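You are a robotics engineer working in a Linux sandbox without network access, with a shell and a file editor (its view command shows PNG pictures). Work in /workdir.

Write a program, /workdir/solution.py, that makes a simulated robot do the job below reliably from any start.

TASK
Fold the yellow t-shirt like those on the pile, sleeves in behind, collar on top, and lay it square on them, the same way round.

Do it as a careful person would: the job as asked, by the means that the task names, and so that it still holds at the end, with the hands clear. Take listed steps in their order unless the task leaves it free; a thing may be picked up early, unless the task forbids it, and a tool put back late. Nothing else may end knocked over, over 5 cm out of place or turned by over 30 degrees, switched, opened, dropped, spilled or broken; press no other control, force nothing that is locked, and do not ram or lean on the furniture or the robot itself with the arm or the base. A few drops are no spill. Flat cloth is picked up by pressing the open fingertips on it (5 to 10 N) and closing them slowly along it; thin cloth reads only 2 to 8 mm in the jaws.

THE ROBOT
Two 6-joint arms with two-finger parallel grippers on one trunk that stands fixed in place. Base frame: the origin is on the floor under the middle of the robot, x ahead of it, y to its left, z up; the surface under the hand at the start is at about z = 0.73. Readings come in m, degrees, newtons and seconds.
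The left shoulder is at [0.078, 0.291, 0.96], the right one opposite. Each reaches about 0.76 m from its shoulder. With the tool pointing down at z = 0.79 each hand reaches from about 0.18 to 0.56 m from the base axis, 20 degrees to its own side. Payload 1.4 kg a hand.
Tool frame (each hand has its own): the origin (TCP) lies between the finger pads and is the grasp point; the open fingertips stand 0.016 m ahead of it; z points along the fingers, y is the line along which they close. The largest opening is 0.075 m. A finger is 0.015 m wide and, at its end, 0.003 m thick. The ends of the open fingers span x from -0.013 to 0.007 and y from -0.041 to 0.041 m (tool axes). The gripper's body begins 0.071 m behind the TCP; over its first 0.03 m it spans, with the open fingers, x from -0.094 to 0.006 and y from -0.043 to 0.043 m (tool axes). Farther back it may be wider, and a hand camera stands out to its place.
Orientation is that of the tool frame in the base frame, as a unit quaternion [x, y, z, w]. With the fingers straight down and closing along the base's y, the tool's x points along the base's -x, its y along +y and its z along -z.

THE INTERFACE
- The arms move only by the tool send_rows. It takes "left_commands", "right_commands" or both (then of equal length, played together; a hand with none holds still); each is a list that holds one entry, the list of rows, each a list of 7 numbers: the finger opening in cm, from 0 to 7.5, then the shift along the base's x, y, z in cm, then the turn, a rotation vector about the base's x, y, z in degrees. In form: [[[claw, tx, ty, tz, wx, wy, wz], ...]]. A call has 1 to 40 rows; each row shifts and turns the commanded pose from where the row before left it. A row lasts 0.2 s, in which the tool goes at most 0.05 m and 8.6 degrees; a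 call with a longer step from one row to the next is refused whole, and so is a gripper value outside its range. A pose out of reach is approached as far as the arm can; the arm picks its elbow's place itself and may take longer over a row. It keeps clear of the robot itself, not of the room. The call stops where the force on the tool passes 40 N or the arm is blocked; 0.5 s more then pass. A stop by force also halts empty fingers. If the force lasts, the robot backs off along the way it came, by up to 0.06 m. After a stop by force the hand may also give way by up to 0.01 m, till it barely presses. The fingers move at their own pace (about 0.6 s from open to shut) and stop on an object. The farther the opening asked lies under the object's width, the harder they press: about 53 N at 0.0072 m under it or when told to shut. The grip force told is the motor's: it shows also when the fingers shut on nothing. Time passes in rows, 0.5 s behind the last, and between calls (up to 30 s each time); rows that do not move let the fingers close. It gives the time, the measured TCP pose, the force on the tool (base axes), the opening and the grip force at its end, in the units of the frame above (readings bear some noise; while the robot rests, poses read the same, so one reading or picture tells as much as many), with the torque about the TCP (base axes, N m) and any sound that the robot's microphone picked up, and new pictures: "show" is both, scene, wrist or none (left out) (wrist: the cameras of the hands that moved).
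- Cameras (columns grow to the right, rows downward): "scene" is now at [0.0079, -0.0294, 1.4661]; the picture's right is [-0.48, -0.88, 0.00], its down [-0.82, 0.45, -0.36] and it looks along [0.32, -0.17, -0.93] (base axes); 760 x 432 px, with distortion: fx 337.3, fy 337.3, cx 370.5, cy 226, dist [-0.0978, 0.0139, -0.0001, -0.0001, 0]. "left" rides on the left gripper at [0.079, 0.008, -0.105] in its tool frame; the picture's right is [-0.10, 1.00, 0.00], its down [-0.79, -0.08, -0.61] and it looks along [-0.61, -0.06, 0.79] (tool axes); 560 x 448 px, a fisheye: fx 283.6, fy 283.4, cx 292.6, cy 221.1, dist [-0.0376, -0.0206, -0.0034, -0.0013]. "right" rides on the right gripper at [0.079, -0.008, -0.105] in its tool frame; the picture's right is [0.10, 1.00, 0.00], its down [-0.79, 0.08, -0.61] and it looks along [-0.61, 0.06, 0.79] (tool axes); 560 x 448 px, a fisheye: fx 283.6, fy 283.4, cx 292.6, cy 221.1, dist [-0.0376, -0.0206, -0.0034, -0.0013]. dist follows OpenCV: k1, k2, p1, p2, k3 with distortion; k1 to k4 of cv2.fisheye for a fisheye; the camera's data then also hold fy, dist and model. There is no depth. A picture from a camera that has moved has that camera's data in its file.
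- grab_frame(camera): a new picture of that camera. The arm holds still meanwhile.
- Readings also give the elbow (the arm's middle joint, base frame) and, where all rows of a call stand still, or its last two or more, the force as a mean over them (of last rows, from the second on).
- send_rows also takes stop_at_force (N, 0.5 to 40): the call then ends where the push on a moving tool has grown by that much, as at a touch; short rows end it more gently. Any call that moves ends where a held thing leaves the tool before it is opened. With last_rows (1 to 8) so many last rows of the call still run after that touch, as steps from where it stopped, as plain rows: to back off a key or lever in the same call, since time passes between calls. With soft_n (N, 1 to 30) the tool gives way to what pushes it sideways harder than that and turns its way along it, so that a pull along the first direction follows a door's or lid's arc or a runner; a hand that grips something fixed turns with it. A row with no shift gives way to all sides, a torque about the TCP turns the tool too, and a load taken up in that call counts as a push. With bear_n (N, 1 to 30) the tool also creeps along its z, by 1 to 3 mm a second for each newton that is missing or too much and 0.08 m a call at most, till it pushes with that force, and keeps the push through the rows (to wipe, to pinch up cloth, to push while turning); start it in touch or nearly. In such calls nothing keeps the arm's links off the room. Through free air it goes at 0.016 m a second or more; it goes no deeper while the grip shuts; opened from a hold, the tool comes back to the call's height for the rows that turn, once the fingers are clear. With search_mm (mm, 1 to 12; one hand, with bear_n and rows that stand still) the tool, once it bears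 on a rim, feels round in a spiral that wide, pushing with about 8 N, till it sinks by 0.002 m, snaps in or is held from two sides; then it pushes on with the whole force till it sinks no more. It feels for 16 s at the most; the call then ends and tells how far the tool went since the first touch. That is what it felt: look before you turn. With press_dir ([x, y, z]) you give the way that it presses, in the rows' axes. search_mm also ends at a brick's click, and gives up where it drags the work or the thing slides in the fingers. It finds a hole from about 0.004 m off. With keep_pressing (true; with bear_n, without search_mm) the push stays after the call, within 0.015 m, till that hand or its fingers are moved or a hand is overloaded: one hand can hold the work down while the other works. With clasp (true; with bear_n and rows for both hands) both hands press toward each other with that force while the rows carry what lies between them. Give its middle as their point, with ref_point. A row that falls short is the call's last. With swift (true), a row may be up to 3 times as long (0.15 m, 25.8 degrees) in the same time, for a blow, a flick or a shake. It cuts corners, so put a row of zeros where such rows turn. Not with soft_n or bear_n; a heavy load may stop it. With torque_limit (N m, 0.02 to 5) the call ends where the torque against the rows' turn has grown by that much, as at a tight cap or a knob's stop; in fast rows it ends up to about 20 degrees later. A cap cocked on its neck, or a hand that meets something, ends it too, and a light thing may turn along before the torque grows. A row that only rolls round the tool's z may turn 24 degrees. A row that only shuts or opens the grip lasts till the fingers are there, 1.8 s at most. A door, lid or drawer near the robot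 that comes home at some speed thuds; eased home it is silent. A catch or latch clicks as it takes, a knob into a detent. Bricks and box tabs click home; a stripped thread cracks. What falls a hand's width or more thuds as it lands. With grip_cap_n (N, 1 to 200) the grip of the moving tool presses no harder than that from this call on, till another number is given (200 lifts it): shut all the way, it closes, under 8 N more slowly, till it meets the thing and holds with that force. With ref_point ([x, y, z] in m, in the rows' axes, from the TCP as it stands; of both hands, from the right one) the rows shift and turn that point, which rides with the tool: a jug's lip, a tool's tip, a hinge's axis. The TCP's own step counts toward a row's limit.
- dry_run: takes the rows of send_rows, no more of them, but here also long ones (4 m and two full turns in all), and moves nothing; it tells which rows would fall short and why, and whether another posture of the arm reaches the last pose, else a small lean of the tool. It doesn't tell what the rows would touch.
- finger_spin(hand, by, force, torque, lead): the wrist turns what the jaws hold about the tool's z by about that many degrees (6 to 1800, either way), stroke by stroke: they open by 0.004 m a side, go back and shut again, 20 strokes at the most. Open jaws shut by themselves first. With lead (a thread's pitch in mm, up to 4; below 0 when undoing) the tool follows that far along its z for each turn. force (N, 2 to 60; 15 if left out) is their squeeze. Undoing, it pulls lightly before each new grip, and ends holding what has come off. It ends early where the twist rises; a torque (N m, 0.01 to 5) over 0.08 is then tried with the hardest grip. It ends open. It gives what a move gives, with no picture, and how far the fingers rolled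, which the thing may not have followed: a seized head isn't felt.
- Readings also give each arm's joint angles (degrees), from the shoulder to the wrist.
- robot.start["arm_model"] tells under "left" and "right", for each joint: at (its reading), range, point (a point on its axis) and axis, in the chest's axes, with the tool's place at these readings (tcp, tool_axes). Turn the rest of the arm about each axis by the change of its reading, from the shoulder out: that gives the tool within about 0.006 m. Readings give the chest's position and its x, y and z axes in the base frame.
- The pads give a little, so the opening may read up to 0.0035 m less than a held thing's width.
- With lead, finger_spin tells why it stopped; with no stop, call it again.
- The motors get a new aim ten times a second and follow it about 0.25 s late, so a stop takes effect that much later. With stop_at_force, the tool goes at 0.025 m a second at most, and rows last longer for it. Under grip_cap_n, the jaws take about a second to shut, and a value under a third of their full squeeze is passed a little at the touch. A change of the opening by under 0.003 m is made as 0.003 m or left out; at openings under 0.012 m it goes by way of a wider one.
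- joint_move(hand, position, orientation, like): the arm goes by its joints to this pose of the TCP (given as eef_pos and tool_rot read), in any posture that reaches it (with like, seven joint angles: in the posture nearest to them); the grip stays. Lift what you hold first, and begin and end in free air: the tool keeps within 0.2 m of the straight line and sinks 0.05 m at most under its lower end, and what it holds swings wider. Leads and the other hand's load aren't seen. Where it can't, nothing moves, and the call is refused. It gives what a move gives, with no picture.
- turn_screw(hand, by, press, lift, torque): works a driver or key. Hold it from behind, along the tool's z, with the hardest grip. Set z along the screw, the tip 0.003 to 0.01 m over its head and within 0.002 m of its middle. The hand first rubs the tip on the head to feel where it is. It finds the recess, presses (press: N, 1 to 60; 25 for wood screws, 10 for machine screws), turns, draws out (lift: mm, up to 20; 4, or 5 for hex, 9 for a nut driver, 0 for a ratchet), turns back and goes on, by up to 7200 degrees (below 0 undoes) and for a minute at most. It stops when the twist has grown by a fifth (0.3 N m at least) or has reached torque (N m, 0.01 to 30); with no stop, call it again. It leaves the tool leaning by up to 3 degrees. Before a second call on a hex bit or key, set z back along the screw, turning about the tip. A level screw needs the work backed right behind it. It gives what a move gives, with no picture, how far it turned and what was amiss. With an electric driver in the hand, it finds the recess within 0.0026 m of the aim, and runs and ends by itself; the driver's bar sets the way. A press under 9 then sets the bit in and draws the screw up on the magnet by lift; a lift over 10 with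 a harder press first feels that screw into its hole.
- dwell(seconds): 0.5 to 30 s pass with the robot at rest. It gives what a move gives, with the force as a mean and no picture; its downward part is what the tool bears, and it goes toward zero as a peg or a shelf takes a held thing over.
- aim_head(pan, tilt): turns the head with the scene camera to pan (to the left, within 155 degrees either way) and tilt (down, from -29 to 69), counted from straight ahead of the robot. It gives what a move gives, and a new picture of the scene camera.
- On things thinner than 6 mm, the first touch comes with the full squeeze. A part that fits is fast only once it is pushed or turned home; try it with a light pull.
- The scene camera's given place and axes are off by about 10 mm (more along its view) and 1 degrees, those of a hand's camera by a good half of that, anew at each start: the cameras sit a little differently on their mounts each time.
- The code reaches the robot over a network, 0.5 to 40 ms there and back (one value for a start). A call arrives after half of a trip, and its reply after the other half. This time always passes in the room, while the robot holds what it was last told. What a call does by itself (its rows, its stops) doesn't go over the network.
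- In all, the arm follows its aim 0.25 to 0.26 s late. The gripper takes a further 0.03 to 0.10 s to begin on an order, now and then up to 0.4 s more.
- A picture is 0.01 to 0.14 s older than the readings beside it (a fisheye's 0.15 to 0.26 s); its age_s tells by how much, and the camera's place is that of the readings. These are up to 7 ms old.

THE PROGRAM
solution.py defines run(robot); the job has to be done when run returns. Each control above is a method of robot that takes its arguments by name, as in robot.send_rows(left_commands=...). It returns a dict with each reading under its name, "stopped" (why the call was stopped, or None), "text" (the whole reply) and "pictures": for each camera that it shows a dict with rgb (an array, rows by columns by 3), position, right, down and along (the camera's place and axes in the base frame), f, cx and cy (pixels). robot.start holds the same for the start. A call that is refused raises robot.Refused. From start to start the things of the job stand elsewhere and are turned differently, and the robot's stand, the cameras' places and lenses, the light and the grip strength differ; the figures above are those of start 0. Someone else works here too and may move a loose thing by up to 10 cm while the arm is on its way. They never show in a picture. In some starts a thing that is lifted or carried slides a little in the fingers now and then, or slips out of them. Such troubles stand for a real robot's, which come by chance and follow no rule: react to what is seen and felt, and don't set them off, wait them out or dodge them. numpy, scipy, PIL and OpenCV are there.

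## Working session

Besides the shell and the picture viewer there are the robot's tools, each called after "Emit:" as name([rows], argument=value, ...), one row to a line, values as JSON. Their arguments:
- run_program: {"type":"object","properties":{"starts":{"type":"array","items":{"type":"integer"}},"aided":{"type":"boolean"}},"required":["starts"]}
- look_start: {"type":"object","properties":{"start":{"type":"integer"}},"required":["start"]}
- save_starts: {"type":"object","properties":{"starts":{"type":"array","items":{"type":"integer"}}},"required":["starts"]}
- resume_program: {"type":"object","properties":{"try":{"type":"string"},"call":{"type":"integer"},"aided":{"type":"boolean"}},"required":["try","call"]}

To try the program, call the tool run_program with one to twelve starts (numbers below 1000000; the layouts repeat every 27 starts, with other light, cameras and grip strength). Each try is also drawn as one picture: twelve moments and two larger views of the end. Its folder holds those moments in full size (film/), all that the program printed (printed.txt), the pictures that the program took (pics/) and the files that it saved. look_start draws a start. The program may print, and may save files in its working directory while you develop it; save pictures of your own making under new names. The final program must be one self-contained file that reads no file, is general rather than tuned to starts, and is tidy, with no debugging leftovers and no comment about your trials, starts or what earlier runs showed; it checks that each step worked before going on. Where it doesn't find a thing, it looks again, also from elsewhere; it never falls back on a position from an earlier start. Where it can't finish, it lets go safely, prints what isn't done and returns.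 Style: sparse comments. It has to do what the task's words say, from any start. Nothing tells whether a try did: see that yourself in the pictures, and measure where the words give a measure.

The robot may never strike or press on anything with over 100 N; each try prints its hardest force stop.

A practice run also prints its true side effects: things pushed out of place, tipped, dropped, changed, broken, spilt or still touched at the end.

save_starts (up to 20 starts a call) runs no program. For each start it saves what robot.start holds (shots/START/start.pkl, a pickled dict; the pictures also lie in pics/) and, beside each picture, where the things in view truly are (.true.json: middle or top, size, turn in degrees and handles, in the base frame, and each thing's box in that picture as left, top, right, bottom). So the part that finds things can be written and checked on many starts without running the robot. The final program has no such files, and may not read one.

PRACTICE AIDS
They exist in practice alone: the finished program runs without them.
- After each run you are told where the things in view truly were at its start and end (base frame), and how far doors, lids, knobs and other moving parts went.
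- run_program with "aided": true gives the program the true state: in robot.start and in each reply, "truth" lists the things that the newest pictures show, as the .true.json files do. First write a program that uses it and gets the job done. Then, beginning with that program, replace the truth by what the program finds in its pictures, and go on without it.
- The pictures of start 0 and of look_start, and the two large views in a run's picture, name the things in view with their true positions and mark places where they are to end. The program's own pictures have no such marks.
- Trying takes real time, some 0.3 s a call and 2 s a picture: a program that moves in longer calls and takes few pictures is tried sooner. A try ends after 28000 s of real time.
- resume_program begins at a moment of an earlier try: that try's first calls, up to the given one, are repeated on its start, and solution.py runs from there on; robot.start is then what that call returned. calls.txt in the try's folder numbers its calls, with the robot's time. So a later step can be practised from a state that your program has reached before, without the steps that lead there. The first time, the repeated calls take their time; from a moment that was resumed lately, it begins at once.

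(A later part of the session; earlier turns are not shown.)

View /workdir/v/a.png

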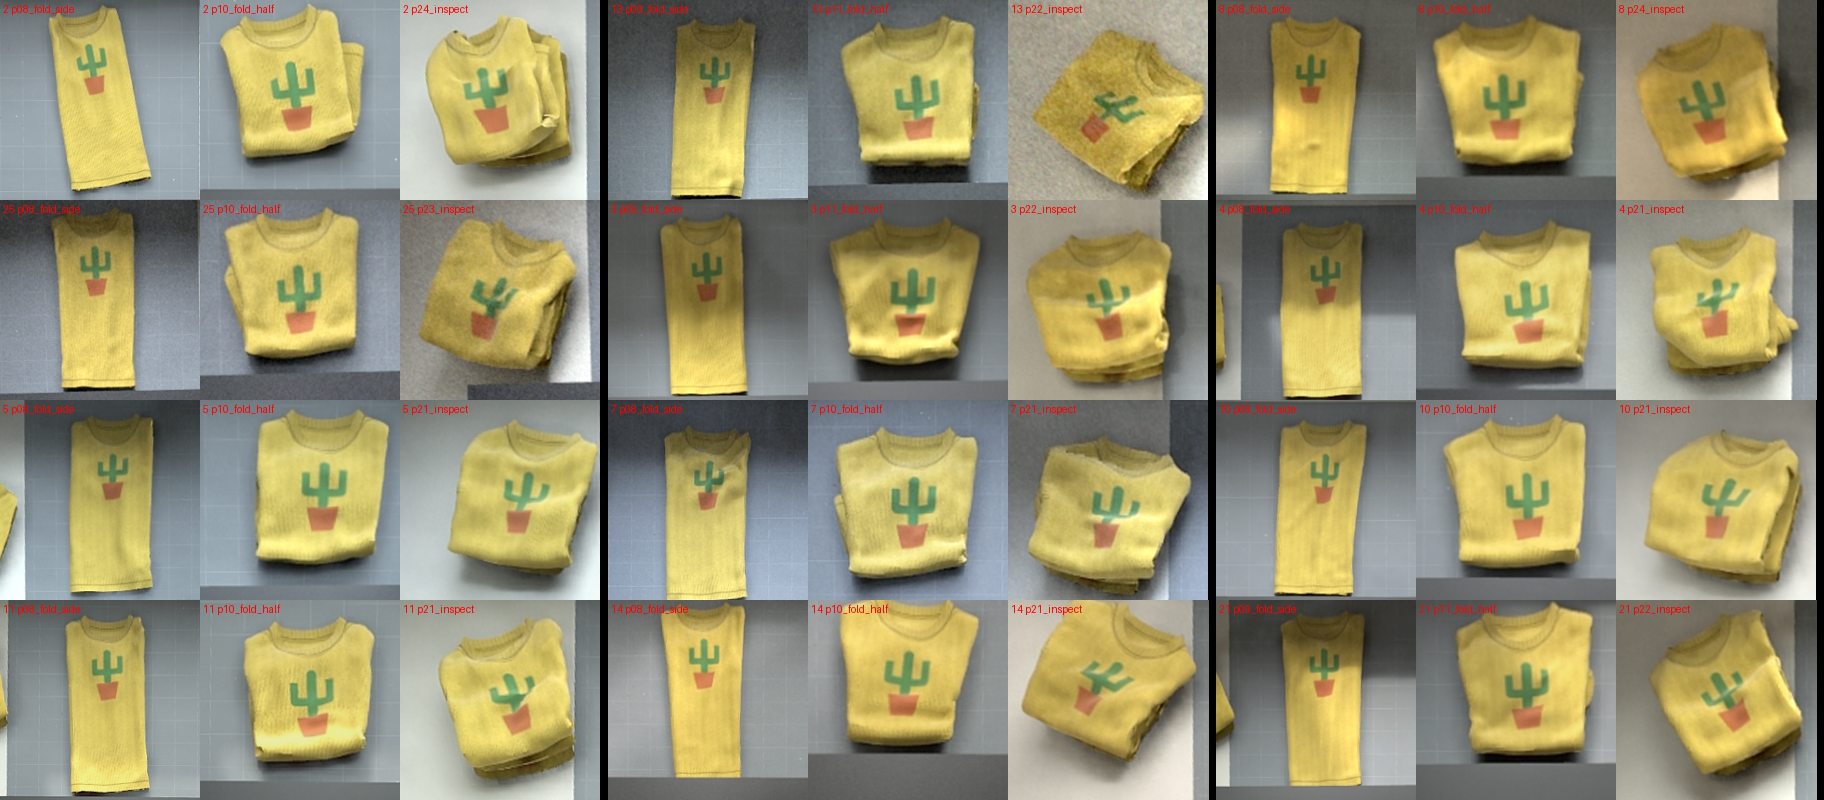

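```bash
cd /workdir && python3 - <<'E'
import lib,glob
P=[]
for s in (4,8,5):
    r=f'runs/034_start{s}/'
    P+=[sorted(glob.glob(r+f'p??_{t}.png'))[-1] for t in ('gather_left','lift_left','lift_right','lift_scene')]
from PIL import Image
ims=[]
for p in P:
    im=Image.open(p)
    if 'scene' in p: im=im.crop((220,100,520,340))
    ims.append(im.resize((448,358),Image.BICUBIC))
W=Image.new('RGB',(448*4,358*3))
for i,im in enumerate(ims): W.paste(im,(i%4*448,i//4*358))
W.save('v/b.png')
E
for s in 4 8 10; do grep -A22 '#packet' runs/034_start$s/log.txt | grep -v truth | sed 's/ \+r[0-9]* t/ t/' | cut -c1-210 | sed '/^lift/q'; done; grep '^stack' runs/034_start4/log.txt | cut -c1-170
```

```text
  #packet [0.33,-0.014,0.73] 3.360 [[0.091,-0.091],[0.094,-0.095],[0.098,-0.096],[0.098,-0.096],[0.099,-0.1]] 0.216
gather t102.6 | l 0.330 0.077 0.795 (3 12 -13) e[2,-2,7] Fz 1 g 65.4/0 | r 0.350 -0.073 0.791 (3 12 12) e[2,2,5] Fz 1 g 65.4/0
   locate l change [-1,1] d [-5,-1,-2] rot [2,-1,-2] k 0.92 n 271
   locate r change [7,10] d [-6,-18,2] rot [3,0,-5] k 1.00 n 227
gather t105.2 | l 0.331 0.071 0.742 (3 11 -14) e[1,2,0] Fz 1 g 65.4/1 | r 0.341 -0.076 0.738 (3 11 10) e[1,0,0] Fz 2 g 65.4/0
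gather t106.2 | l 0.330 0.071 0.741 (3 11 -14) e[0,2,-1] Fz 3 g 65.4/0 | r 0.340 -0.077 0.737 (3 11 10) e[0,0,-2] Fz 6 g 65.4/0
gather t109.8 | l 0.333 0.044 0.741 (3 11 -22) e[2,2,6] Fz 8 g 6.8/14 | r 0.341 -0.049 0.737 (3 12 17) e[3,0,5] Fz 5 g 7.4/19
lift t112.2 | l 0.300 0.043 0.893 (3 10 -36) e[-1,4,-8] Fz -2 g 6.5/13 | r 0.307 -0.055 0.888 (2 11 31) e[-1,-4,-9] Fz -3 g 7.1/17
  #packet [0.324,0.017,0.73] 4.479 [[0.091,-0.092],[0.095,-0.098],[0.101,-0.106],[0.107,-0.102],[0.108,-0.106]] 0.220
gather t118.3 | l 0.318 0.100 0.789 (4 12 -13) e[4,0,4] Fz 2 g 65.6/0 | r 0.347 -0.073 0.793 (4 27 12) e[3,1,4] Fz 0 g 66.3/0
   locate l change [-5,-3] d [-3,7,2] rot [-1,0,1] k 0.93 n 251
   locate r change [9,8] d [-3,4,4] rot [1,0,-7] k 0.92 n 242
gather t121.0 | l 0.320 0.095 0.739 (4 12 -12) e[1,2,1] Fz 2 g 65.6/0 | r 0.334 -0.072 0.742 (4 26 11) e[2,2,6] Fz 11 g 66.2/0
gather t121.9 | l 0.316 0.098 0.736 (4 11 -11) e[-2,4,-3] Fz 2 g 65.6/0 | r 0.333 -0.072 0.743 (4 27 11) e[2,2,0] Fz 3 g 66.2/0
gather t125.1 | l 0.323 0.068 0.735 (4 12 -19) e[3,2,4] Fz 7 g 5.1/57 | r 0.333 -0.048 0.740 (4 27 18) e[3,-2,2] Fz 8 g 5.5/57
lift t127.5 | l 0.289 0.068 0.887 (4 11 -33) e[-1,5,-9] Fz -2 g 5.0/57 | r 0.299 -0.051 0.895 (4 25 32) e[-1,-3,-8] Fz -2 g 5.4/57
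  #packet [0.323,0.009,0.73] 5.045 [[0.091,-0.089],[0.088,-0.093],[0.092,-0.097],[0.099,-0.1],[0.102,-0.105]] 0.220
gather t114.0 | l 0.309 0.104 0.787 (4 12 -13) e[1,2,6] Fz 2 g 62.3/0 | r 0.333 -0.053 0.801 (5 19 13) e[2,1,6] Fz 2 g 62.3/0
   locate l change [-9,-3] d [-1,-12,2] rot [-3,-3,-1] k 0.84 n 231
   locate r change [-4,2] d [-3,-26,-2] rot [-7,0,0] k 0.95 n 220
gather t116.7 | l 0.315 0.097 0.740 (5 11 -10) e[-2,2,2] Fz 2 g 62.3/0 | r 0.334 -0.043 0.751 (5 19 18) e[2,4,10] Fz 10 g 62.3/0
gather t117.9 | l 0.312 0.100 0.738 (5 11 -9) e[-5,5,-2] Fz 1 g 62.3/0 | r 0.335 -0.043 0.753 (5 19 18) e[2,4,1] Fz 5 g 62.3/0
gather t121.5 | l 0.314 0.076 0.732 (5 11 -16) e[-5,6,-1] Fz 5 g 4.6/54 | r 0.332 -0.020 0.753 (5 19 26) e[2,0,5] Fz 6 g 7.7/19
gather t123.2 | l 0.313 0.097 0.779 (5 11 -10) e[-4,2,-4] Fz -2 g 63.0/0
gather t124.2 | r 0.336 -0.015 0.757 (6 20 36) e[5,5,8] Fz 6 g 7.7/19
gather t125.9 | l 0.317 0.092 0.741 (5 11 -10) e[-1,2,2] Fz 1 g 73.8/0
gather t126.8 | l 0.310 0.098 0.735 (5 10 -8) e[-7,8,-6] Fz 2 g 73.8/0
gather t130.0 | l 0.316 0.065 0.729 (5 11 -16) e[-4,6,0] Fz 5 g 8.8/23
lift t132.3 | l 0.286 0.060 0.889 (5 11 -31) e[-4,5,-5] Fz -2 g 8.4/22 | r 0.299 -0.025 0.905 (4 18 40) e[-2,-2,-8] Fz -2 g 7.3/17
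stack            r645 t97.5 | l 0.338 0.333 0.836 (6 12 -34) e[2,4,3] Fz 0 g 15.5/0 | r 0.355 0.249 0.833 (6 11 34) e[-4,-1,0] Fz 0 g 14.3/0
stack            r648 t99.4 | l 0.312 0.350 0.916 (7 10 -35) e[-2,-3,-6] Fz -1 g 15.5/0 | r 0.336 0.228 0.913 (6 12 35) e[6,3,-6] Fz 2 g 14.3/0
stack            r825 t118.5 | l 0.359 0.345 0.797 (6 12 -34) e[3,5,3] Fz 1 g 6.5/12 | r 0.368 0.251 0.801 (6 12 35) e[1,4,9] Fz 2 g 7.1/17
stack            r864 t121.6 | l 0.348 0.395 0.906 (7 10 -34) e[0,-5,-5] Fz -1 g 30.4/0 | r 0.373 0.188 0.903 (5 10 33) e[-1,0,-17] Fz -2 g 30.4/0
```

View /workdir/v/b.png

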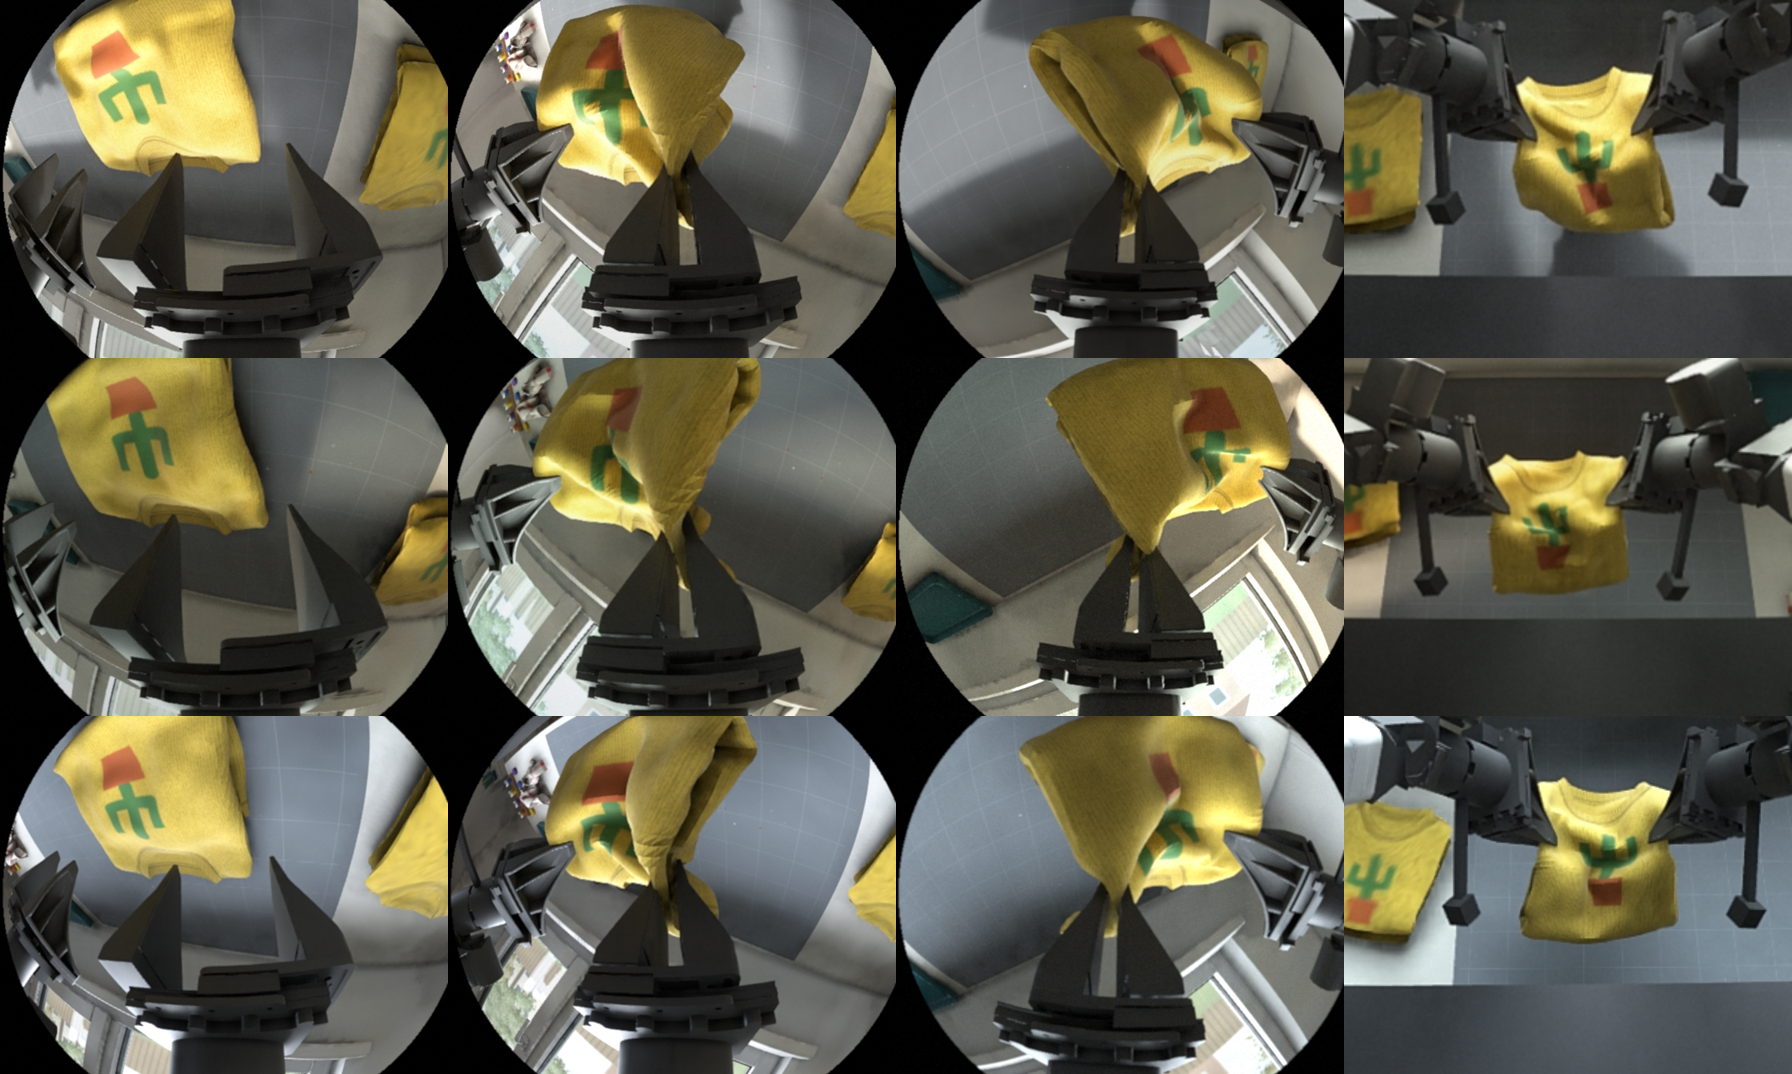

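```bash
cd /workdir && cat sk2.py; python3 sk2.py 033; python3 sk2.py 034
```

```text
import sys,glob,json,re,numpy as np,solution as S
def tt(p): return [t for t in json.load(open(p))['truth'] if t['name']=='yellow t-shirt'][0]
def fr(t):
    c=np.array(t['corners']); c=c[np.argsort(c[:,0])]; m=c[:2].mean(0); F=S.Frame(m,S.heading_of(c[2:].mean(0)-m)); n=F.local(c[:2]); n=n[np.argsort(-n[:,1])]; return F,n*1000
X=[]
for run in sys.argv[1].split(','):
  for d in sorted(glob.glob(f'runs/{run}_start*')):
    try: a=tt(sorted(glob.glob(d+'/p*look_fold_side_scene.json'))[-1]); b=tt(sorted(glob.glob(d+'/p*look_fold_half_scene.json'))[-1])
    except Exception: continue
    F,n=fr(a); G,n2=fr(b); h1=F.local(np.array(a['own_corners'][:2]))*1000; h2=G.local(np.array(b['own_corners'][:2]))*1000
    T=open(d+'/log.txt').read(); L=T[T.index('#strip'):T.index('look_fold_half')]; st=re.search(r'#strip \[(.*?),(.*?),.*?\] (\S+)',L)
    def loc(t): return {h:np.array([[float(x) for x in m] for m in re.findall(r'locate '+h+r' .*? d \[(.*?),(.*?),(.*?)\] rot \[(.*?),(.*?),(.*?)\]',t)]) for h in 'lr'}
    H,B=loc(L),loc(T[:T.index('#strip')])
    E=[np.array(re.findall(r'e\[(.*?),(.*?),(.*?)\]',l),float) for l in L.split('\n') if re.match('pinch|lift|fold_half',l) and l.count('e[')==2]
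    P=[l for l in L.split('\n') if l.startswith('pinch')]
    if len(P)!=2: continue
    le=[float(x) for x in re.findall(r'\(\S+ \S+ (\S+)\)',P[1])]; ya=[float(x) for x in re.findall(r'\((\S+) \S+ \S+\)',P[1])]
    X.append([h2[:,1].mean()-h1[:,1].mean(), np.degrees(np.arctan2(n2[1,0]-n2[0,0],n2[0,1]-n2[1,1])), (H['r'][0,0]-H['l'][0,0])-(B['r'][:,0].mean()-B['l'][:,0].mean()), float(st[3])-F.heading, E[1][1,0]-E[1][0,0],E[2][1,0]-E[2][0,0],H['l'][0,4],H['r'][0,4],le[0],le[1],H['l'][0,5]+H['r'][0,5],E[-2][1,2]-E[-2][0,2],H['r'][0,2]-H['l'][0,2],F.heading,G.heading-F.heading,h1[:,1].mean(),h1[1,0]-h1[0,0],E[-1][:,1].mean()-E[-2][:,1].mean()])
X=np.array(X); N='skew foldangle dloc esthead e1 e2 ryl ryr leanl leanr rz ez dz heading turn hem0 hemu dy'.split(); C=np.corrcoef(X.T)
print(len(X))
for i,n in enumerate(N): print(n.ljust(10),'mean %5.1f sd %4.1f  r(skew) %5.2f r(fold) %5.2f'%(X[:,i].mean(),X[:,i].std(),C[0,i],C[1,i]))
12
skew       mean   0.2 sd 17.7  r(skew)  1.00 r(fold)  0.56
foldangle  mean  -0.9 sd  2.9  r(skew)  0.56 r(fold)  1.00
dloc       mean  -5.1 sd  6.7  r(skew) -0.31 r(fold) -0.55
esthead    mean  -0.4 sd  0.6  r(skew)  0.29 r(fold)  0.18
e1         mean  -0.6 sd  4.2  r(skew)  0.16 r(fold) -0.25
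e2         mean   0.8 sd  3.0  r(skew)  0.22 r(fold)  0.13
ryl        mean  -0.2 sd  2.0  r(skew) -0.26 r(fold) -0.21
ryr        mean   0.9 sd  0.9  r(skew) -0.08 r(fold) -0.46
leanl      mean  -0.3 sd  1.4  r(skew) -0.35 r(fold) -0.17
leanr      mean  -0.3 sd  0.7  r(skew) -0.55 r(fold) -0.09
rz         mean  -0.8 sd  2.0  r(skew) -0.00 r(fold)  0.13
ez         mean   0.5 sd  2.3  r(skew) -0.05 r(fold) -0.43
dz         mean  -1.2 sd  3.0  r(skew) -0.07 r(fold)  0.17
heading    mean   0.3 sd  2.8  r(skew)  0.27 r(fold)  0.22
turn       mean   2.7 sd  3.6  r(skew) -0.15 r(fold) -0.28
hem0       mean  -1.1 sd 10.4  r(skew) -0.10 r(fold)  0.27
hemu       mean   4.8 sd  6.5  r(skew) -0.30 r(fold) -0.02
dy         mean  -0.2 sd  1.1  r(skew) -0.19 r(fold)  0.08
12
skew       mean  -4.5 sd 12.6  r(skew)  1.00 r(fold)  0.62
foldangle  mean   0.4 sd  3.0  r(skew)  0.62 r(fold)  1.00
dloc       mean  -8.0 sd  8.4  r(skew) -0.09 r(fold) -0.09
esthead    mean  -0.5 sd  0.6  r(skew)  0.21 r(fold) -0.45
e1         mean  -0.2 sd  4.2  r(skew) -0.14 r(fold) -0.10
e2         mean   1.6 sd  2.9  r(skew)  0.05 r(fold)  0.26
ryl        mean  -0.3 sd  1.0  r(skew) -0.11 r(fold)  0.35
ryr        mean   0.4 sd  1.8  r(skew) -0.42 r(fold) -0.40
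leanl      mean  -0.3 sd  0.5  r(skew) -0.34 r(fold)  0.16
leanr      mean  -0.4 sd  1.3  r(skew)  0.56 r(fold)  0.37
rz         mean  -1.5 sd  3.0  r(skew)  0.42 r(fold)  0.23
ez         mean   0.3 sd  2.0  r(skew)  0.00 r(fold)  0.26
dz         mean  -0.3 sd  4.6  r(skew)  0.08 r(fold)  0.31
heading    mean   0.8 sd  3.5  r(skew) -0.23 r(fold)  0.31
turn       mean   0.6 sd  4.5  r(skew) -0.34 r(fold) -0.70
hem0       mean   4.0 sd  5.3  r(skew) -0.17 r(fold) -0.01
hemu       mean   7.7 sd  7.8  r(skew)  0.12 r(fold) -0.18
dy         mean   0.1 sd  1.2  r(skew) -0.02 r(fold)  0.01
```

```bash
cd /workdir && ls -d runs/028* && d=$(ls -d runs/028* | head -1) && grep -n "def \|VARIANT" $d/solution.py | tail -22 && tail -45 $d/solution.py | cut -c1-260; grep -n -A32 'def gather' $d/solution.py | cut -c1-200
```

```text
runs/028_start15
runs/028_start16
runs/028_start17
runs/028_start18
runs/028_start2
runs/028_start7
778:        def stop(v, z, **options):
791:    def bring_pile(self):
800:    def gather(self, edges, heading, layers):
806:        def stop(hands, gap, press=0.0, z=0.0, out=0.0, **options):
824:    def stack(self):
861:        def apart(v, z, **options):
868:    def return_pile(self):
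877:    def attempt(self, step, *args):
889:    def retreat(self):
894:    def work(self):
904:def run(robot):
916:def _fmt(v):
920:def log(*a): print(*[_fmt(v) for v in a], file=open('log.txt', 'a'))
921:def note(tag, *a):
927:def _truth(L):
935:def _logged(s, stops, show=None):
959:def _routed(s, stops, *a, **k):
967:def _made(s, robot):
969:    k = VARIANT.get(round(robot.start['pictures']['scene']['f'], 2) if 'scene' in robot.start['pictures'] else 0, {}); s.__dict__.update(k); log('variant', str(k))
971:VARIANT = {}
973:def run(robot):
977:    def stop(hands, gap, press=0.0, z=0.0, out=0.0, **options):
    for h in SIDE:
        if any(h in k.tips for k in stops):
            p, R = s.read(h); want = [k.tips[h] for k in stops if h in k.tips][-1] - s.drift[h]
            msg += ' | %s %.3f %.3f %.3f (%d %d %d) e%s Fz %.0f g %.1f/%.0f' % (h[0], *p, *angles_of(R), _fmt(((p - want) * 1000).round().astype(int)), L[h + '_wrist_force'][2], L[h + '_finger_gap'] * 1000, L[h + '_finger_force'])
    log(msg)
    for line in L['text'].split('\n'):
        if line and line.split(':')[0].split('_')[0] not in ('time', 'left', 'right', 'chest position', 'chest axes', 'head pan, tilt', 'stops so far') and 'joints allow' not in line and 'pictures' not in line and 'hardest' not in line: log('    !', line[:200]
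    if show and type(s.robot).__name__ != 'Fake':
        from PIL import Image
        _N[0] += 1
        for name, c in L.get('pictures', {}).items():
            f = 'p%02d_%s_%s' % (_N[0], tag, name); d = {k: (v.tolist() if hasattr(v, 'tolist') else v) for k, v in c.items() if k != 'rgb'}
            if name in SIDE: d.update(tip=s.read(name)[0].tolist(), quat=L[name + '_tool_rot'], gap=s.gap(name), drift=s.drift[name].tolist(), lens=_JOB[0].lens[name].tolist())
            else: d.update(eye=_JOB[0].eye.tolist(), truth=L.get('truth'))
            Image.fromarray(c['rgb']).save(f + '.png'); _json.dump(d, open(f + '.json', 'w'))
        if show != 'wrist': _truth(L)
    return ok
def _routed(s, stops, *a, **k):
    _route(s, stops, *a, **k)
    for q in stops:
        o = s.strain(q.tips, A([[q.angles[h] for h in q.tips]]))[0]
        if o.max() > 0.004: log('      posture', _sys._getframe(1).f_code.co_name, q.tips, {h: A(v).round() for h, v in q.angles.items()}, 'bad %.3f' % o.max(), (['reach', 'close', 'q4', 'q6', 'table', 'wall', 'side', 'stand', 'sill', 'pile'] * len(q.tips) + [
    return stops
Arms.go, Room.route = _logged, _routed
_init = Job.__init__
def _made(s, robot):
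    _init(s, robot); _JOB[:] = [s]
    k = VARIANT.get(round(robot.start['pictures']['scene']['f'], 2) if 'scene' in robot.start['pictures'] else 0, {}); s.__dict__.update(k); log('variant', str(k))
Job.__init__ = _made
VARIANT = {}

def run(robot):
    j=Job(robot); j.survey(); j.calibrate(); arms=j.arms
    view=j.view(0.003); shirt=view.flat_shirt(j.find(view))[0]; heading=shirt.heading
    edges={h:shirt.at(0.165,s*0.15) for h,s in SIDE.items()}; wide=0.056
    def stop(hands, gap, press=0.0, z=0.0, out=0.0, **options):
        lean = np.interp(gap, [0.015, wide], [30, 12])
        inward, up = 0.04 - out - gap / 2 * np.cos(np.radians(lean)), 0.003 + z + gap / 2 * np.sin(np.radians(lean))
        tips = {h: edges[h] - unit(heading + 90) * SIDE[h] * inward + UP * up for h in hands}
        return Stop(tips, {h: (heading, tilt, -lean * SIDE[h]) for h in hands}, 100 * gap if gap > 0.01 else 0, press, **options)
    for tilt,press in ((29,3),(29,1),(36,3),(36,1),(20,5),(29,5)):
        ok=arms.go([stop(SIDE,wide,z=0.03), stop(SIDE, wide, rows=3), stop(SIDE, wide, press, rows=2)]+[stop(SIDE, gap, press) for gap in np.linspace(wide, 0.016, 11)[1:]] + [stop(SIDE, 0.01, press)])
        note('T',tilt,press,ok,str(arms.last['stopped'])[:30],[round(arms.last[h+'_wrist_force'][2]) for h in SIDE],[round(arms.gap(h)*1000,1) for h in SIDE])
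        arms.go([stop(SIDE,wide,z=0.01,rows=4)])
    arms.go([stop(SIDE,wide,z=0.08)])
800:    def gather(self, edges, heading, layers):
801-        """One finger comes down inside each side edge; the other sweeps in along the mat, under all layers."""
802-        wide = self.depth + 0.016
803-        low = Stop({h: edges[h] + UP * 0.05 for h in SIDE}, {h: (heading, self.tilt[h], -12 * s) for h, s in SIDE.items()})
804-        tilt = self.tilt = {h: a[1] for h, a in self.room.postures(low, (30, 1, 30))[0].items()}
805-
806-        def stop(hands, gap, press=0.0, z=0.0, out=0.0, **options):
807-            lean = np.interp(gap, [0.015, wide], [30, 12])
808-            inward, up = self.depth - out - gap / 2 * np.cos(np.radians(lean)), 0.003 + z + gap / 2 * np.sin(np.radians(lean))
809-            tips = {h: edges[h] - unit(heading + 90) * SIDE[h] * inward + UP * up for h in hands}
810-            return Stop(tips, {h: (heading, tilt[h], -lean * SIDE[h]) for h in hands}, 100 * gap if gap > 0.01 else 0, press, **options)
811-
812-        self.arms.must(self.room.route([stop(SIDE, wide, z=0.12, out=0.05)]) + [stop(SIDE, wide, z=0.045, out=0.01)], 'wrist')
813-        self.correct(SIDE, layers)
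814-        todo = list(SIDE)
815-        for attempt in range(3):
816-            path = [stop(todo, wide, z=0.03), stop(todo, wide, rows=3), stop(todo, wide, 3 + attempt, rows=2)]
817-            self.arms.must(path + [stop(todo, gap, 3 + attempt) for gap in np.linspace(wide, 0.016, 11)[1:]] + [stop(todo, 0.01, 3)], 'wrist')
818-            todo = [h for h in todo if self.arms.gap(h) < GATHERED]
819-            if not todo or attempt == 2:
820-                return
821-            self.arms.go([stop(todo, wide, z=0.01, rows=4), stop(todo, wide, z=0.045)])
822-            edges = {h: p - unit(heading) * 0.012 * (h in todo) for h, p in edges.items()}
823-
824-    def stack(self):
825-        """Takes the packet by both sides and lays it on the pile, far end first."""
826-        arms, room = self.arms, self.room
827-        room.pile, layers = self.find_pile()
828-        pile, on_mat = room.pile, dict(arms.drift)
829-        arms.go(room.route([self.carry_stop(pile, 0, PILE_HEIGHT + z, half, claw=1.5) for z, half in ((0.16, 0.07), (0.06, 0.052))], CARRYING), 'wrist')
830-        self.correct(SIDE, layers)
831-        on_pile = dict(arms.drift)
832-        arms.go(room.route([self.carry_stop(pile, -0.03, PILE_HEIGHT + 0.15, 0.07)], CARRYING))
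```

```bash
cd /workdir && for d in runs/028*; do echo $d; grep '#T' $d/log.txt | cut -c1-110; done; for r in 025 026 027 029 030 031 032 033 034; do echo $r $(grep -h -o "lean = np.interp(gap.*\|slant = np.interp(gap.*\|sweep, leans.*\|leans = .*" $(ls -d runs/${r}_*|head -1)/solution.py | cut -c1-70) jams: $(grep -B1 'limit at 40' runs/${r}_*/log.txt | grep -c 'gather') of $(ls -d runs/${r}_* | wc -l); done; grep -B1 'limit at 40' runs/0{25,26,27,29,30,31,32,33,34}_*/log.txt | grep -A1 'gather' | sed 's/ \+r[0-9]* t[0-9.]*//; s/the force.*//; s/.log.txt//' | cut -c1-190
```

```text
runs/028_start15
  #T 29 3 False stopped in row 18 (left hand): [0, 1] [17.6, 20.2]
  #T 29 1 True None [3, 1] [3.4, 0.0]
  #T 36 3 False stopped in row 13 (left hand): [2, 1] [32.0, 28.4]
  #T 36 1 True None [3, 2] [2.5, 2.0]
  #T 20 5 False stopped in row 17 (left hand): [2, 0] [20.2, 14.8]
  #T 29 5 False stopped in row 15 (right hand) [3, 2] [23.6, 23.9]
runs/028_start16
  #T 29 3 False stopped in row 20 (left hand): [1, 1] [1.9, 2.7]
  #T 29 1 True None [4, 3] [2.7, 2.6]
  #T 36 3 False stopped in row 12 (left hand): [0, 3] [32.0, 31.5]
  #T 36 1 True None [4, 2] [2.6, 2.6]
  #T 20 5 False stopped in row 15 (left hand): [1, 2] [28.4, 23.5]
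  #T 29 5 False stopped in row 14 (left hand): [2, 1] [32.1, 28.2]
runs/028_start17
  #T 29 3 True None [3, 8] [3.1, 3.1]
  #T 29 1 False stopped in row 12 (right hand) [0, 3] [32.6, 31.5]
  #T 36 3 True None [4, 8] [1.8, 2.2]
  #T 36 1 False stopped in row 17 (right hand) [1, 2] [1.5, 2.6]
  #T 20 5 True None [2, 20] [0.0, 0.0]
  #T 29 5 False stopped in row 18 (left hand): [6, 9] [15.6, 0.0]
runs/028_start18
  #T 29 3 False stopped in row 16 (right hand) [2, 0] [27.8, 31.6]
  #T 29 1 True None [1, 3] [0.0, 2.9]
  #T 36 3 True None [2, 5] [2.9, 1.3]
  #T 36 1 True None [2, 2] [2.2, 2.1]
  #T 20 5 True None [3, 4] [3.0, 1.6]
  #T 29 5 False stopped in row 12 (right hand) [2, 2] [36.4, 36.2]
runs/028_start2
  #T 29 3 False stopped in row 17 (right hand) [4, 2] [23.4, 24.0]
  #T 29 1 False stopped in row 15 (left hand): [2, 3] [24.1, 20.0]
  #T 36 3 False stopped in row 6 (right hand): [-2, 1] [56.0, 55.5]
  #T 36 1 False stopped in row 12 (right hand) [0, 2] [32.1, 31.8]
  #T 20 5 True None [5, 7] [1.0, 2.5]
  #T 29 5 False stopped in row 14 (right hand) [1, 3] [28.3, 31.6]
runs/028_start7
  #T 29 3 True None [2, 3] [1.1, 2.6]
  #T 29 1 True None [2, 1] [0.0, 2.1]
  #T 36 3 True None [3, 2] [2.6, 0.0]
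  #T 36 1 True None [1, 2] [0.0, 1.6]
  #T 20 5 False stopped in row 17 (left hand): [1, 1] [13.6, 15.8]
  #T 29 5 False stopped in row 15 (right hand) [0, 1] [23.5, 23.8]
025 lean = np.interp(gap, [0.015, wide], [30, 12]) jams: 1 of 12
026 lean = np.interp(gap, [0.015, wide], [30, 12]) jams: 0 of 12
027 lean = np.interp(gap, [0.015, wide], [30, 12]) jams: 3 of 12
029 lean = np.interp(gap, [0.015, wide], [30, 12]) + extra[h] jams: 25 of 12
030 leans = 0.9, 0.025, (20, 12) lean = np.interp(gap, [0.015, wide], self.leans) + extra[h] jams: 1 of 12
031 sweep, leans, push = 4.0, (20, 12), 8 lean = np.interp(gap, [0.015, wide], self.leans) + extra[h] jams: 0 of 12
032 sweep, leans, push = 4.0, (20, 12), 8 jams: 1 of 12
033 sweep, leans, push = 4.0, (20, 12.5), 8 slant = np.interp(gap, [0.015, 0.056], self.leans) + lean[h] jams: 1 of 12
034 sweep, leans, push = 4.0, (20, 12.5), 8 slant = np.interp(gap, [0.015, 0.056], self.leans) + lean[h] jams: 0 of 12
runs/025_start8-gather | l 0.522 0.058 0.832 (6 16 -13) e[55,42,108] Fz 0 g 55.7/0 | r 0.482 -0.112 0.778 (4 10 12) e[8,-28,53] Fz -0 g 56.5/0
runs/025_start8:    ! stopped in row 3 (left hand): 
--
runs/027_start18-gather | r 0.390 -0.038 0.742 (1 29 26) e[3,-11,7] Fz 1 g 6.7/6
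runs/027_start18:    ! stopped in row 17 (right hand): 
--
runs/027_start18-gather | l 0.391 0.094 0.741 (6 12 -16) e[-4,20,5] Fz -0 g 35.8/0 | r 0.416 -0.041 0.740 (5 29 14) e[0,-29,5] Fz 2 g 35.8/0
runs/027_start18:    ! stopped in row 11 (right hand): 
--
runs/027_start18-gather | l 0.395 0.085 0.736 (5 11 -21) e[-3,13,0] Fz -1 g 22.3/0 | r 0.415 -0.034 0.740 (5 29 21) e[2,-18,5] Fz 0 g 22.1/0
runs/027_start18:    ! stopped in row 14 (right hand): 
--
runs/029_start27-gather | l 0.323 0.100 0.739 (7 15 -12) e[-6,21,4] Fz -0 g 47.7/0 | r 0.355 -0.048 0.746 (6 49 11) e[4,-24,10] Fz 3 g 48.0/0
runs/029_start27:    ! stopped in row 8 (right hand): 
--
runs/029_start27-gather | l 0.328 0.100 0.744 (7 15 -8) e[-1,21,9] Fz -2 g 55.5/0 | r 0.352 -0.047 0.745 (7 48 9) e[2,-23,10] Fz 1 g 56.1/0
runs/029_start27:    ! stopped in row 5 (right hand): 
--
runs/029_start27-gather | r 0.353 -0.047 0.744 (6 48 8) e[3,-22,9] Fz 2 g 56.1/0
runs/029_start27:    ! stopped in row 6 (right hand): 
--
runs/029_start27-gather | l 0.326 0.094 0.753 (8 17 -11) e[-3,21,18] Fz -1 g 56.4/0 | r 0.353 -0.038 0.747 (9 49 11) e[1,-26,11] Fz 4 g 56.1/0
runs/029_start27:    ! stopped in row 5 (right hand): 
--
runs/029_start27-gather | l 0.328 0.091 0.745 (8 16 -12) e[-1,17,10] Fz -0 g 40.3/0 | r 0.357 -0.036 0.745 (8 50 9) e[4,-24,10] Fz 1 g 47.4/0
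runs/029_start27:    ! stopped in row 10 (right hand): 
--
runs/029_start27-gather | r 0.359 -0.032 0.746 (8 51 14) e[7,-21,10] Fz 3 g 27.6/0
runs/029_start27:    ! stopped in row 13 (right hand): 
--
runs/029_start27-gather | l 0.323 0.091 0.742 (13 16 -11) e[-4,24,6] Fz -1 g 48.0/0 | r 0.360 -0.029 0.747 (13 50 11) e[5,-26,11] Fz 4 g 52.4/0
runs/029_start27:    ! stopped in row 8 (right hand): 
--
runs/029_start27-gather | l 0.321 0.091 0.747 (13 16 -9) e[-6,24,12] Fz -2 g 56.1/0 | r 0.358 -0.027 0.746 (13 49 9) e[3,-23,11] Fz 3 g 55.5/0
runs/029_start27:    ! stopped in row 5 (right hand): 
--
runs/029_start27-gather | r 0.363 -0.021 0.746 (13 50 9) e[7,-17,11] Fz 0 g 48.4/0
runs/029_start27:    ! stopped in row 9 (right hand): 
--
runs/029_start27-gather | l 0.317 0.080 0.751 (20 16 -11) e[-7,23,15] Fz -0 g 55.5/0 | r 0.363 -0.023 0.749 (20 50 11) e[9,-24,13] Fz 0 g 56.4/0
runs/029_start27:    ! stopped in row 5 (right hand): 
--
runs/029_start27-gather | l 0.323 0.062 0.741 (20 17 -23) e[-1,5,5] Fz 0 g 16.4/0 | r 0.363 -0.019 0.747 (18 52 20) e[9,-20,12] Fz 4 g 13.6/0
runs/029_start27:    ! stopped in row 16 (right hand): 
--
runs/029_start35-gather | l 0.313 0.076 0.736 (11 11 -17) e[-6,18,0] Fz 1 g 32.1/0 | r 0.353 -0.064 0.741 (11 31 16) e[4,-22,5] Fz 1 g 30.2/0
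runs/029_start35:    ! stopped in row 12 (right hand): 
--
runs/029_start35-gather | r 0.354 -0.066 0.740 (10 31 18) e[5,-24,5] Fz 2 g 31.9/0
runs/029_start35:    ! stopped in row 13 (right hand): 
--
runs/029_start35-gather | l 0.315 0.066 0.739 (10 12 -21) e[-5,11,3] Fz 0 g 21.6/0 | r 0.350 -0.060 0.739 (9 29 20) e[3,-19,3] Fz 1 g 21.9/0
runs/029_start35:    ! stopped in row 14 (right hand): 
--
runs/029_start35-gather | r 0.350 -0.059 0.739 (10 30 20) e[4,-17,4] Fz -0 g 24.0/0
runs/029_start35:    ! stopped in row 15 (right hand): 
--
runs/029_start44-gather | r 0.395 -0.083 0.747 (-13 18 32) e[-7,-19,11] Fz 1 g 1.9/51
runs/029_start44:    ! stopped in row 17 (right hand): 
--
runs/029_start44-gather | l 0.413 0.024 0.751 (-5 13 -25) e[6,4,15] Fz 1 g 4.8/14 | r 0.416 -0.066 0.749 (-5 20 24) e[5,-21,14] Fz 2 g 6.4/14
runs/029_start44:    ! stopped in row 17 (right hand): 
--
runs/029_start49-gather | r 0.413 -0.089 0.737 (4 42 23) e[-3,-22,1] Fz 3 g 23.8/0
runs/029_start49:    ! stopped in row 14 (right hand): 
--
runs/029_start49-gather | r 0.414 -0.087 0.736 (4 42 21) e[-2,-20,1] Fz 2 g 24.4/0
runs/029_start49:    ! stopped in row 14 (right hand): 
--
runs/029_start49-gather | l 0.413 0.021 0.741 (8 12 -25) e[0,6,6] Fz 0 g 14.8/2 | r 0.415 -0.077 0.736 (8 42 23) e[-1,-12,0] Fz -0 g 14.8/0
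runs/029_start49:    ! stopped in row 16 (right hand): 
--
runs/029_start49-gather | r 0.417 -0.085 0.736 (7 42 22) e[0,-21,1] Fz 1 g 18.6/0
runs/029_start49:    ! stopped in row 15 (right hand): 
--
runs/029_start49-gather | r 0.411 -0.085 0.737 (8 41 19) e[0,-22,1] Fz -1 g 26.7/0
runs/029_start49:    ! stopped in row 13 (right hand): 
--
runs/029_start49-gather | r 0.411 -0.084 0.737 (8 42 18) e[0,-21,1] Fz -0 g 27.0/0
runs/029_start49:    ! stopped in row 13 (right hand): 
--
runs/029_start49-gather | r 0.409 -0.089 0.736 (6 40 26) e[-2,-23,0] Fz 3 g 20.0/0
runs/029_start49:    ! stopped in row 15 (right hand): 
--
runs/029_start51-gather | l 0.353 0.071 0.740 (-1 18 -14) e[0,20,4] Fz -1 g 43.7/0 | r 0.360 -0.061 0.747 (-1 52 13) e[1,-20,12] Fz 0 g 44.1/0
runs/029_start51:    ! stopped in row 9 (right hand): 
--
runs/030_start10-gather | l 0.298 0.074 0.736 (-3 11 -19) e[1,8,4] Fz -0 g 17.8/0 | r 0.291 -0.056 0.747 (-5 7 24) e[1,-24,11] Fz 3 g 17.8/1
runs/030_start10:    ! stopped in row 15 (right hand): 
--
runs/032_start0-gather | l 0.310 0.097 0.741 (5 16 -17) e[-4,-4,2] Fz -1 g 63.3/0 | r 0.337 -0.043 0.752 (5 28 22) e[2,2,8] Fz 2 g 63.8/0
runs/032_start0:    ! stopped in row 6 (right hand): 
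--
runs/033_start0-gather | l 0.305 0.121 0.730 (2 15 -9) e[-6,35,3] Fz 2 g 53.6/0
runs/033_start0:    ! stopped in row 5 (left hand): 
```

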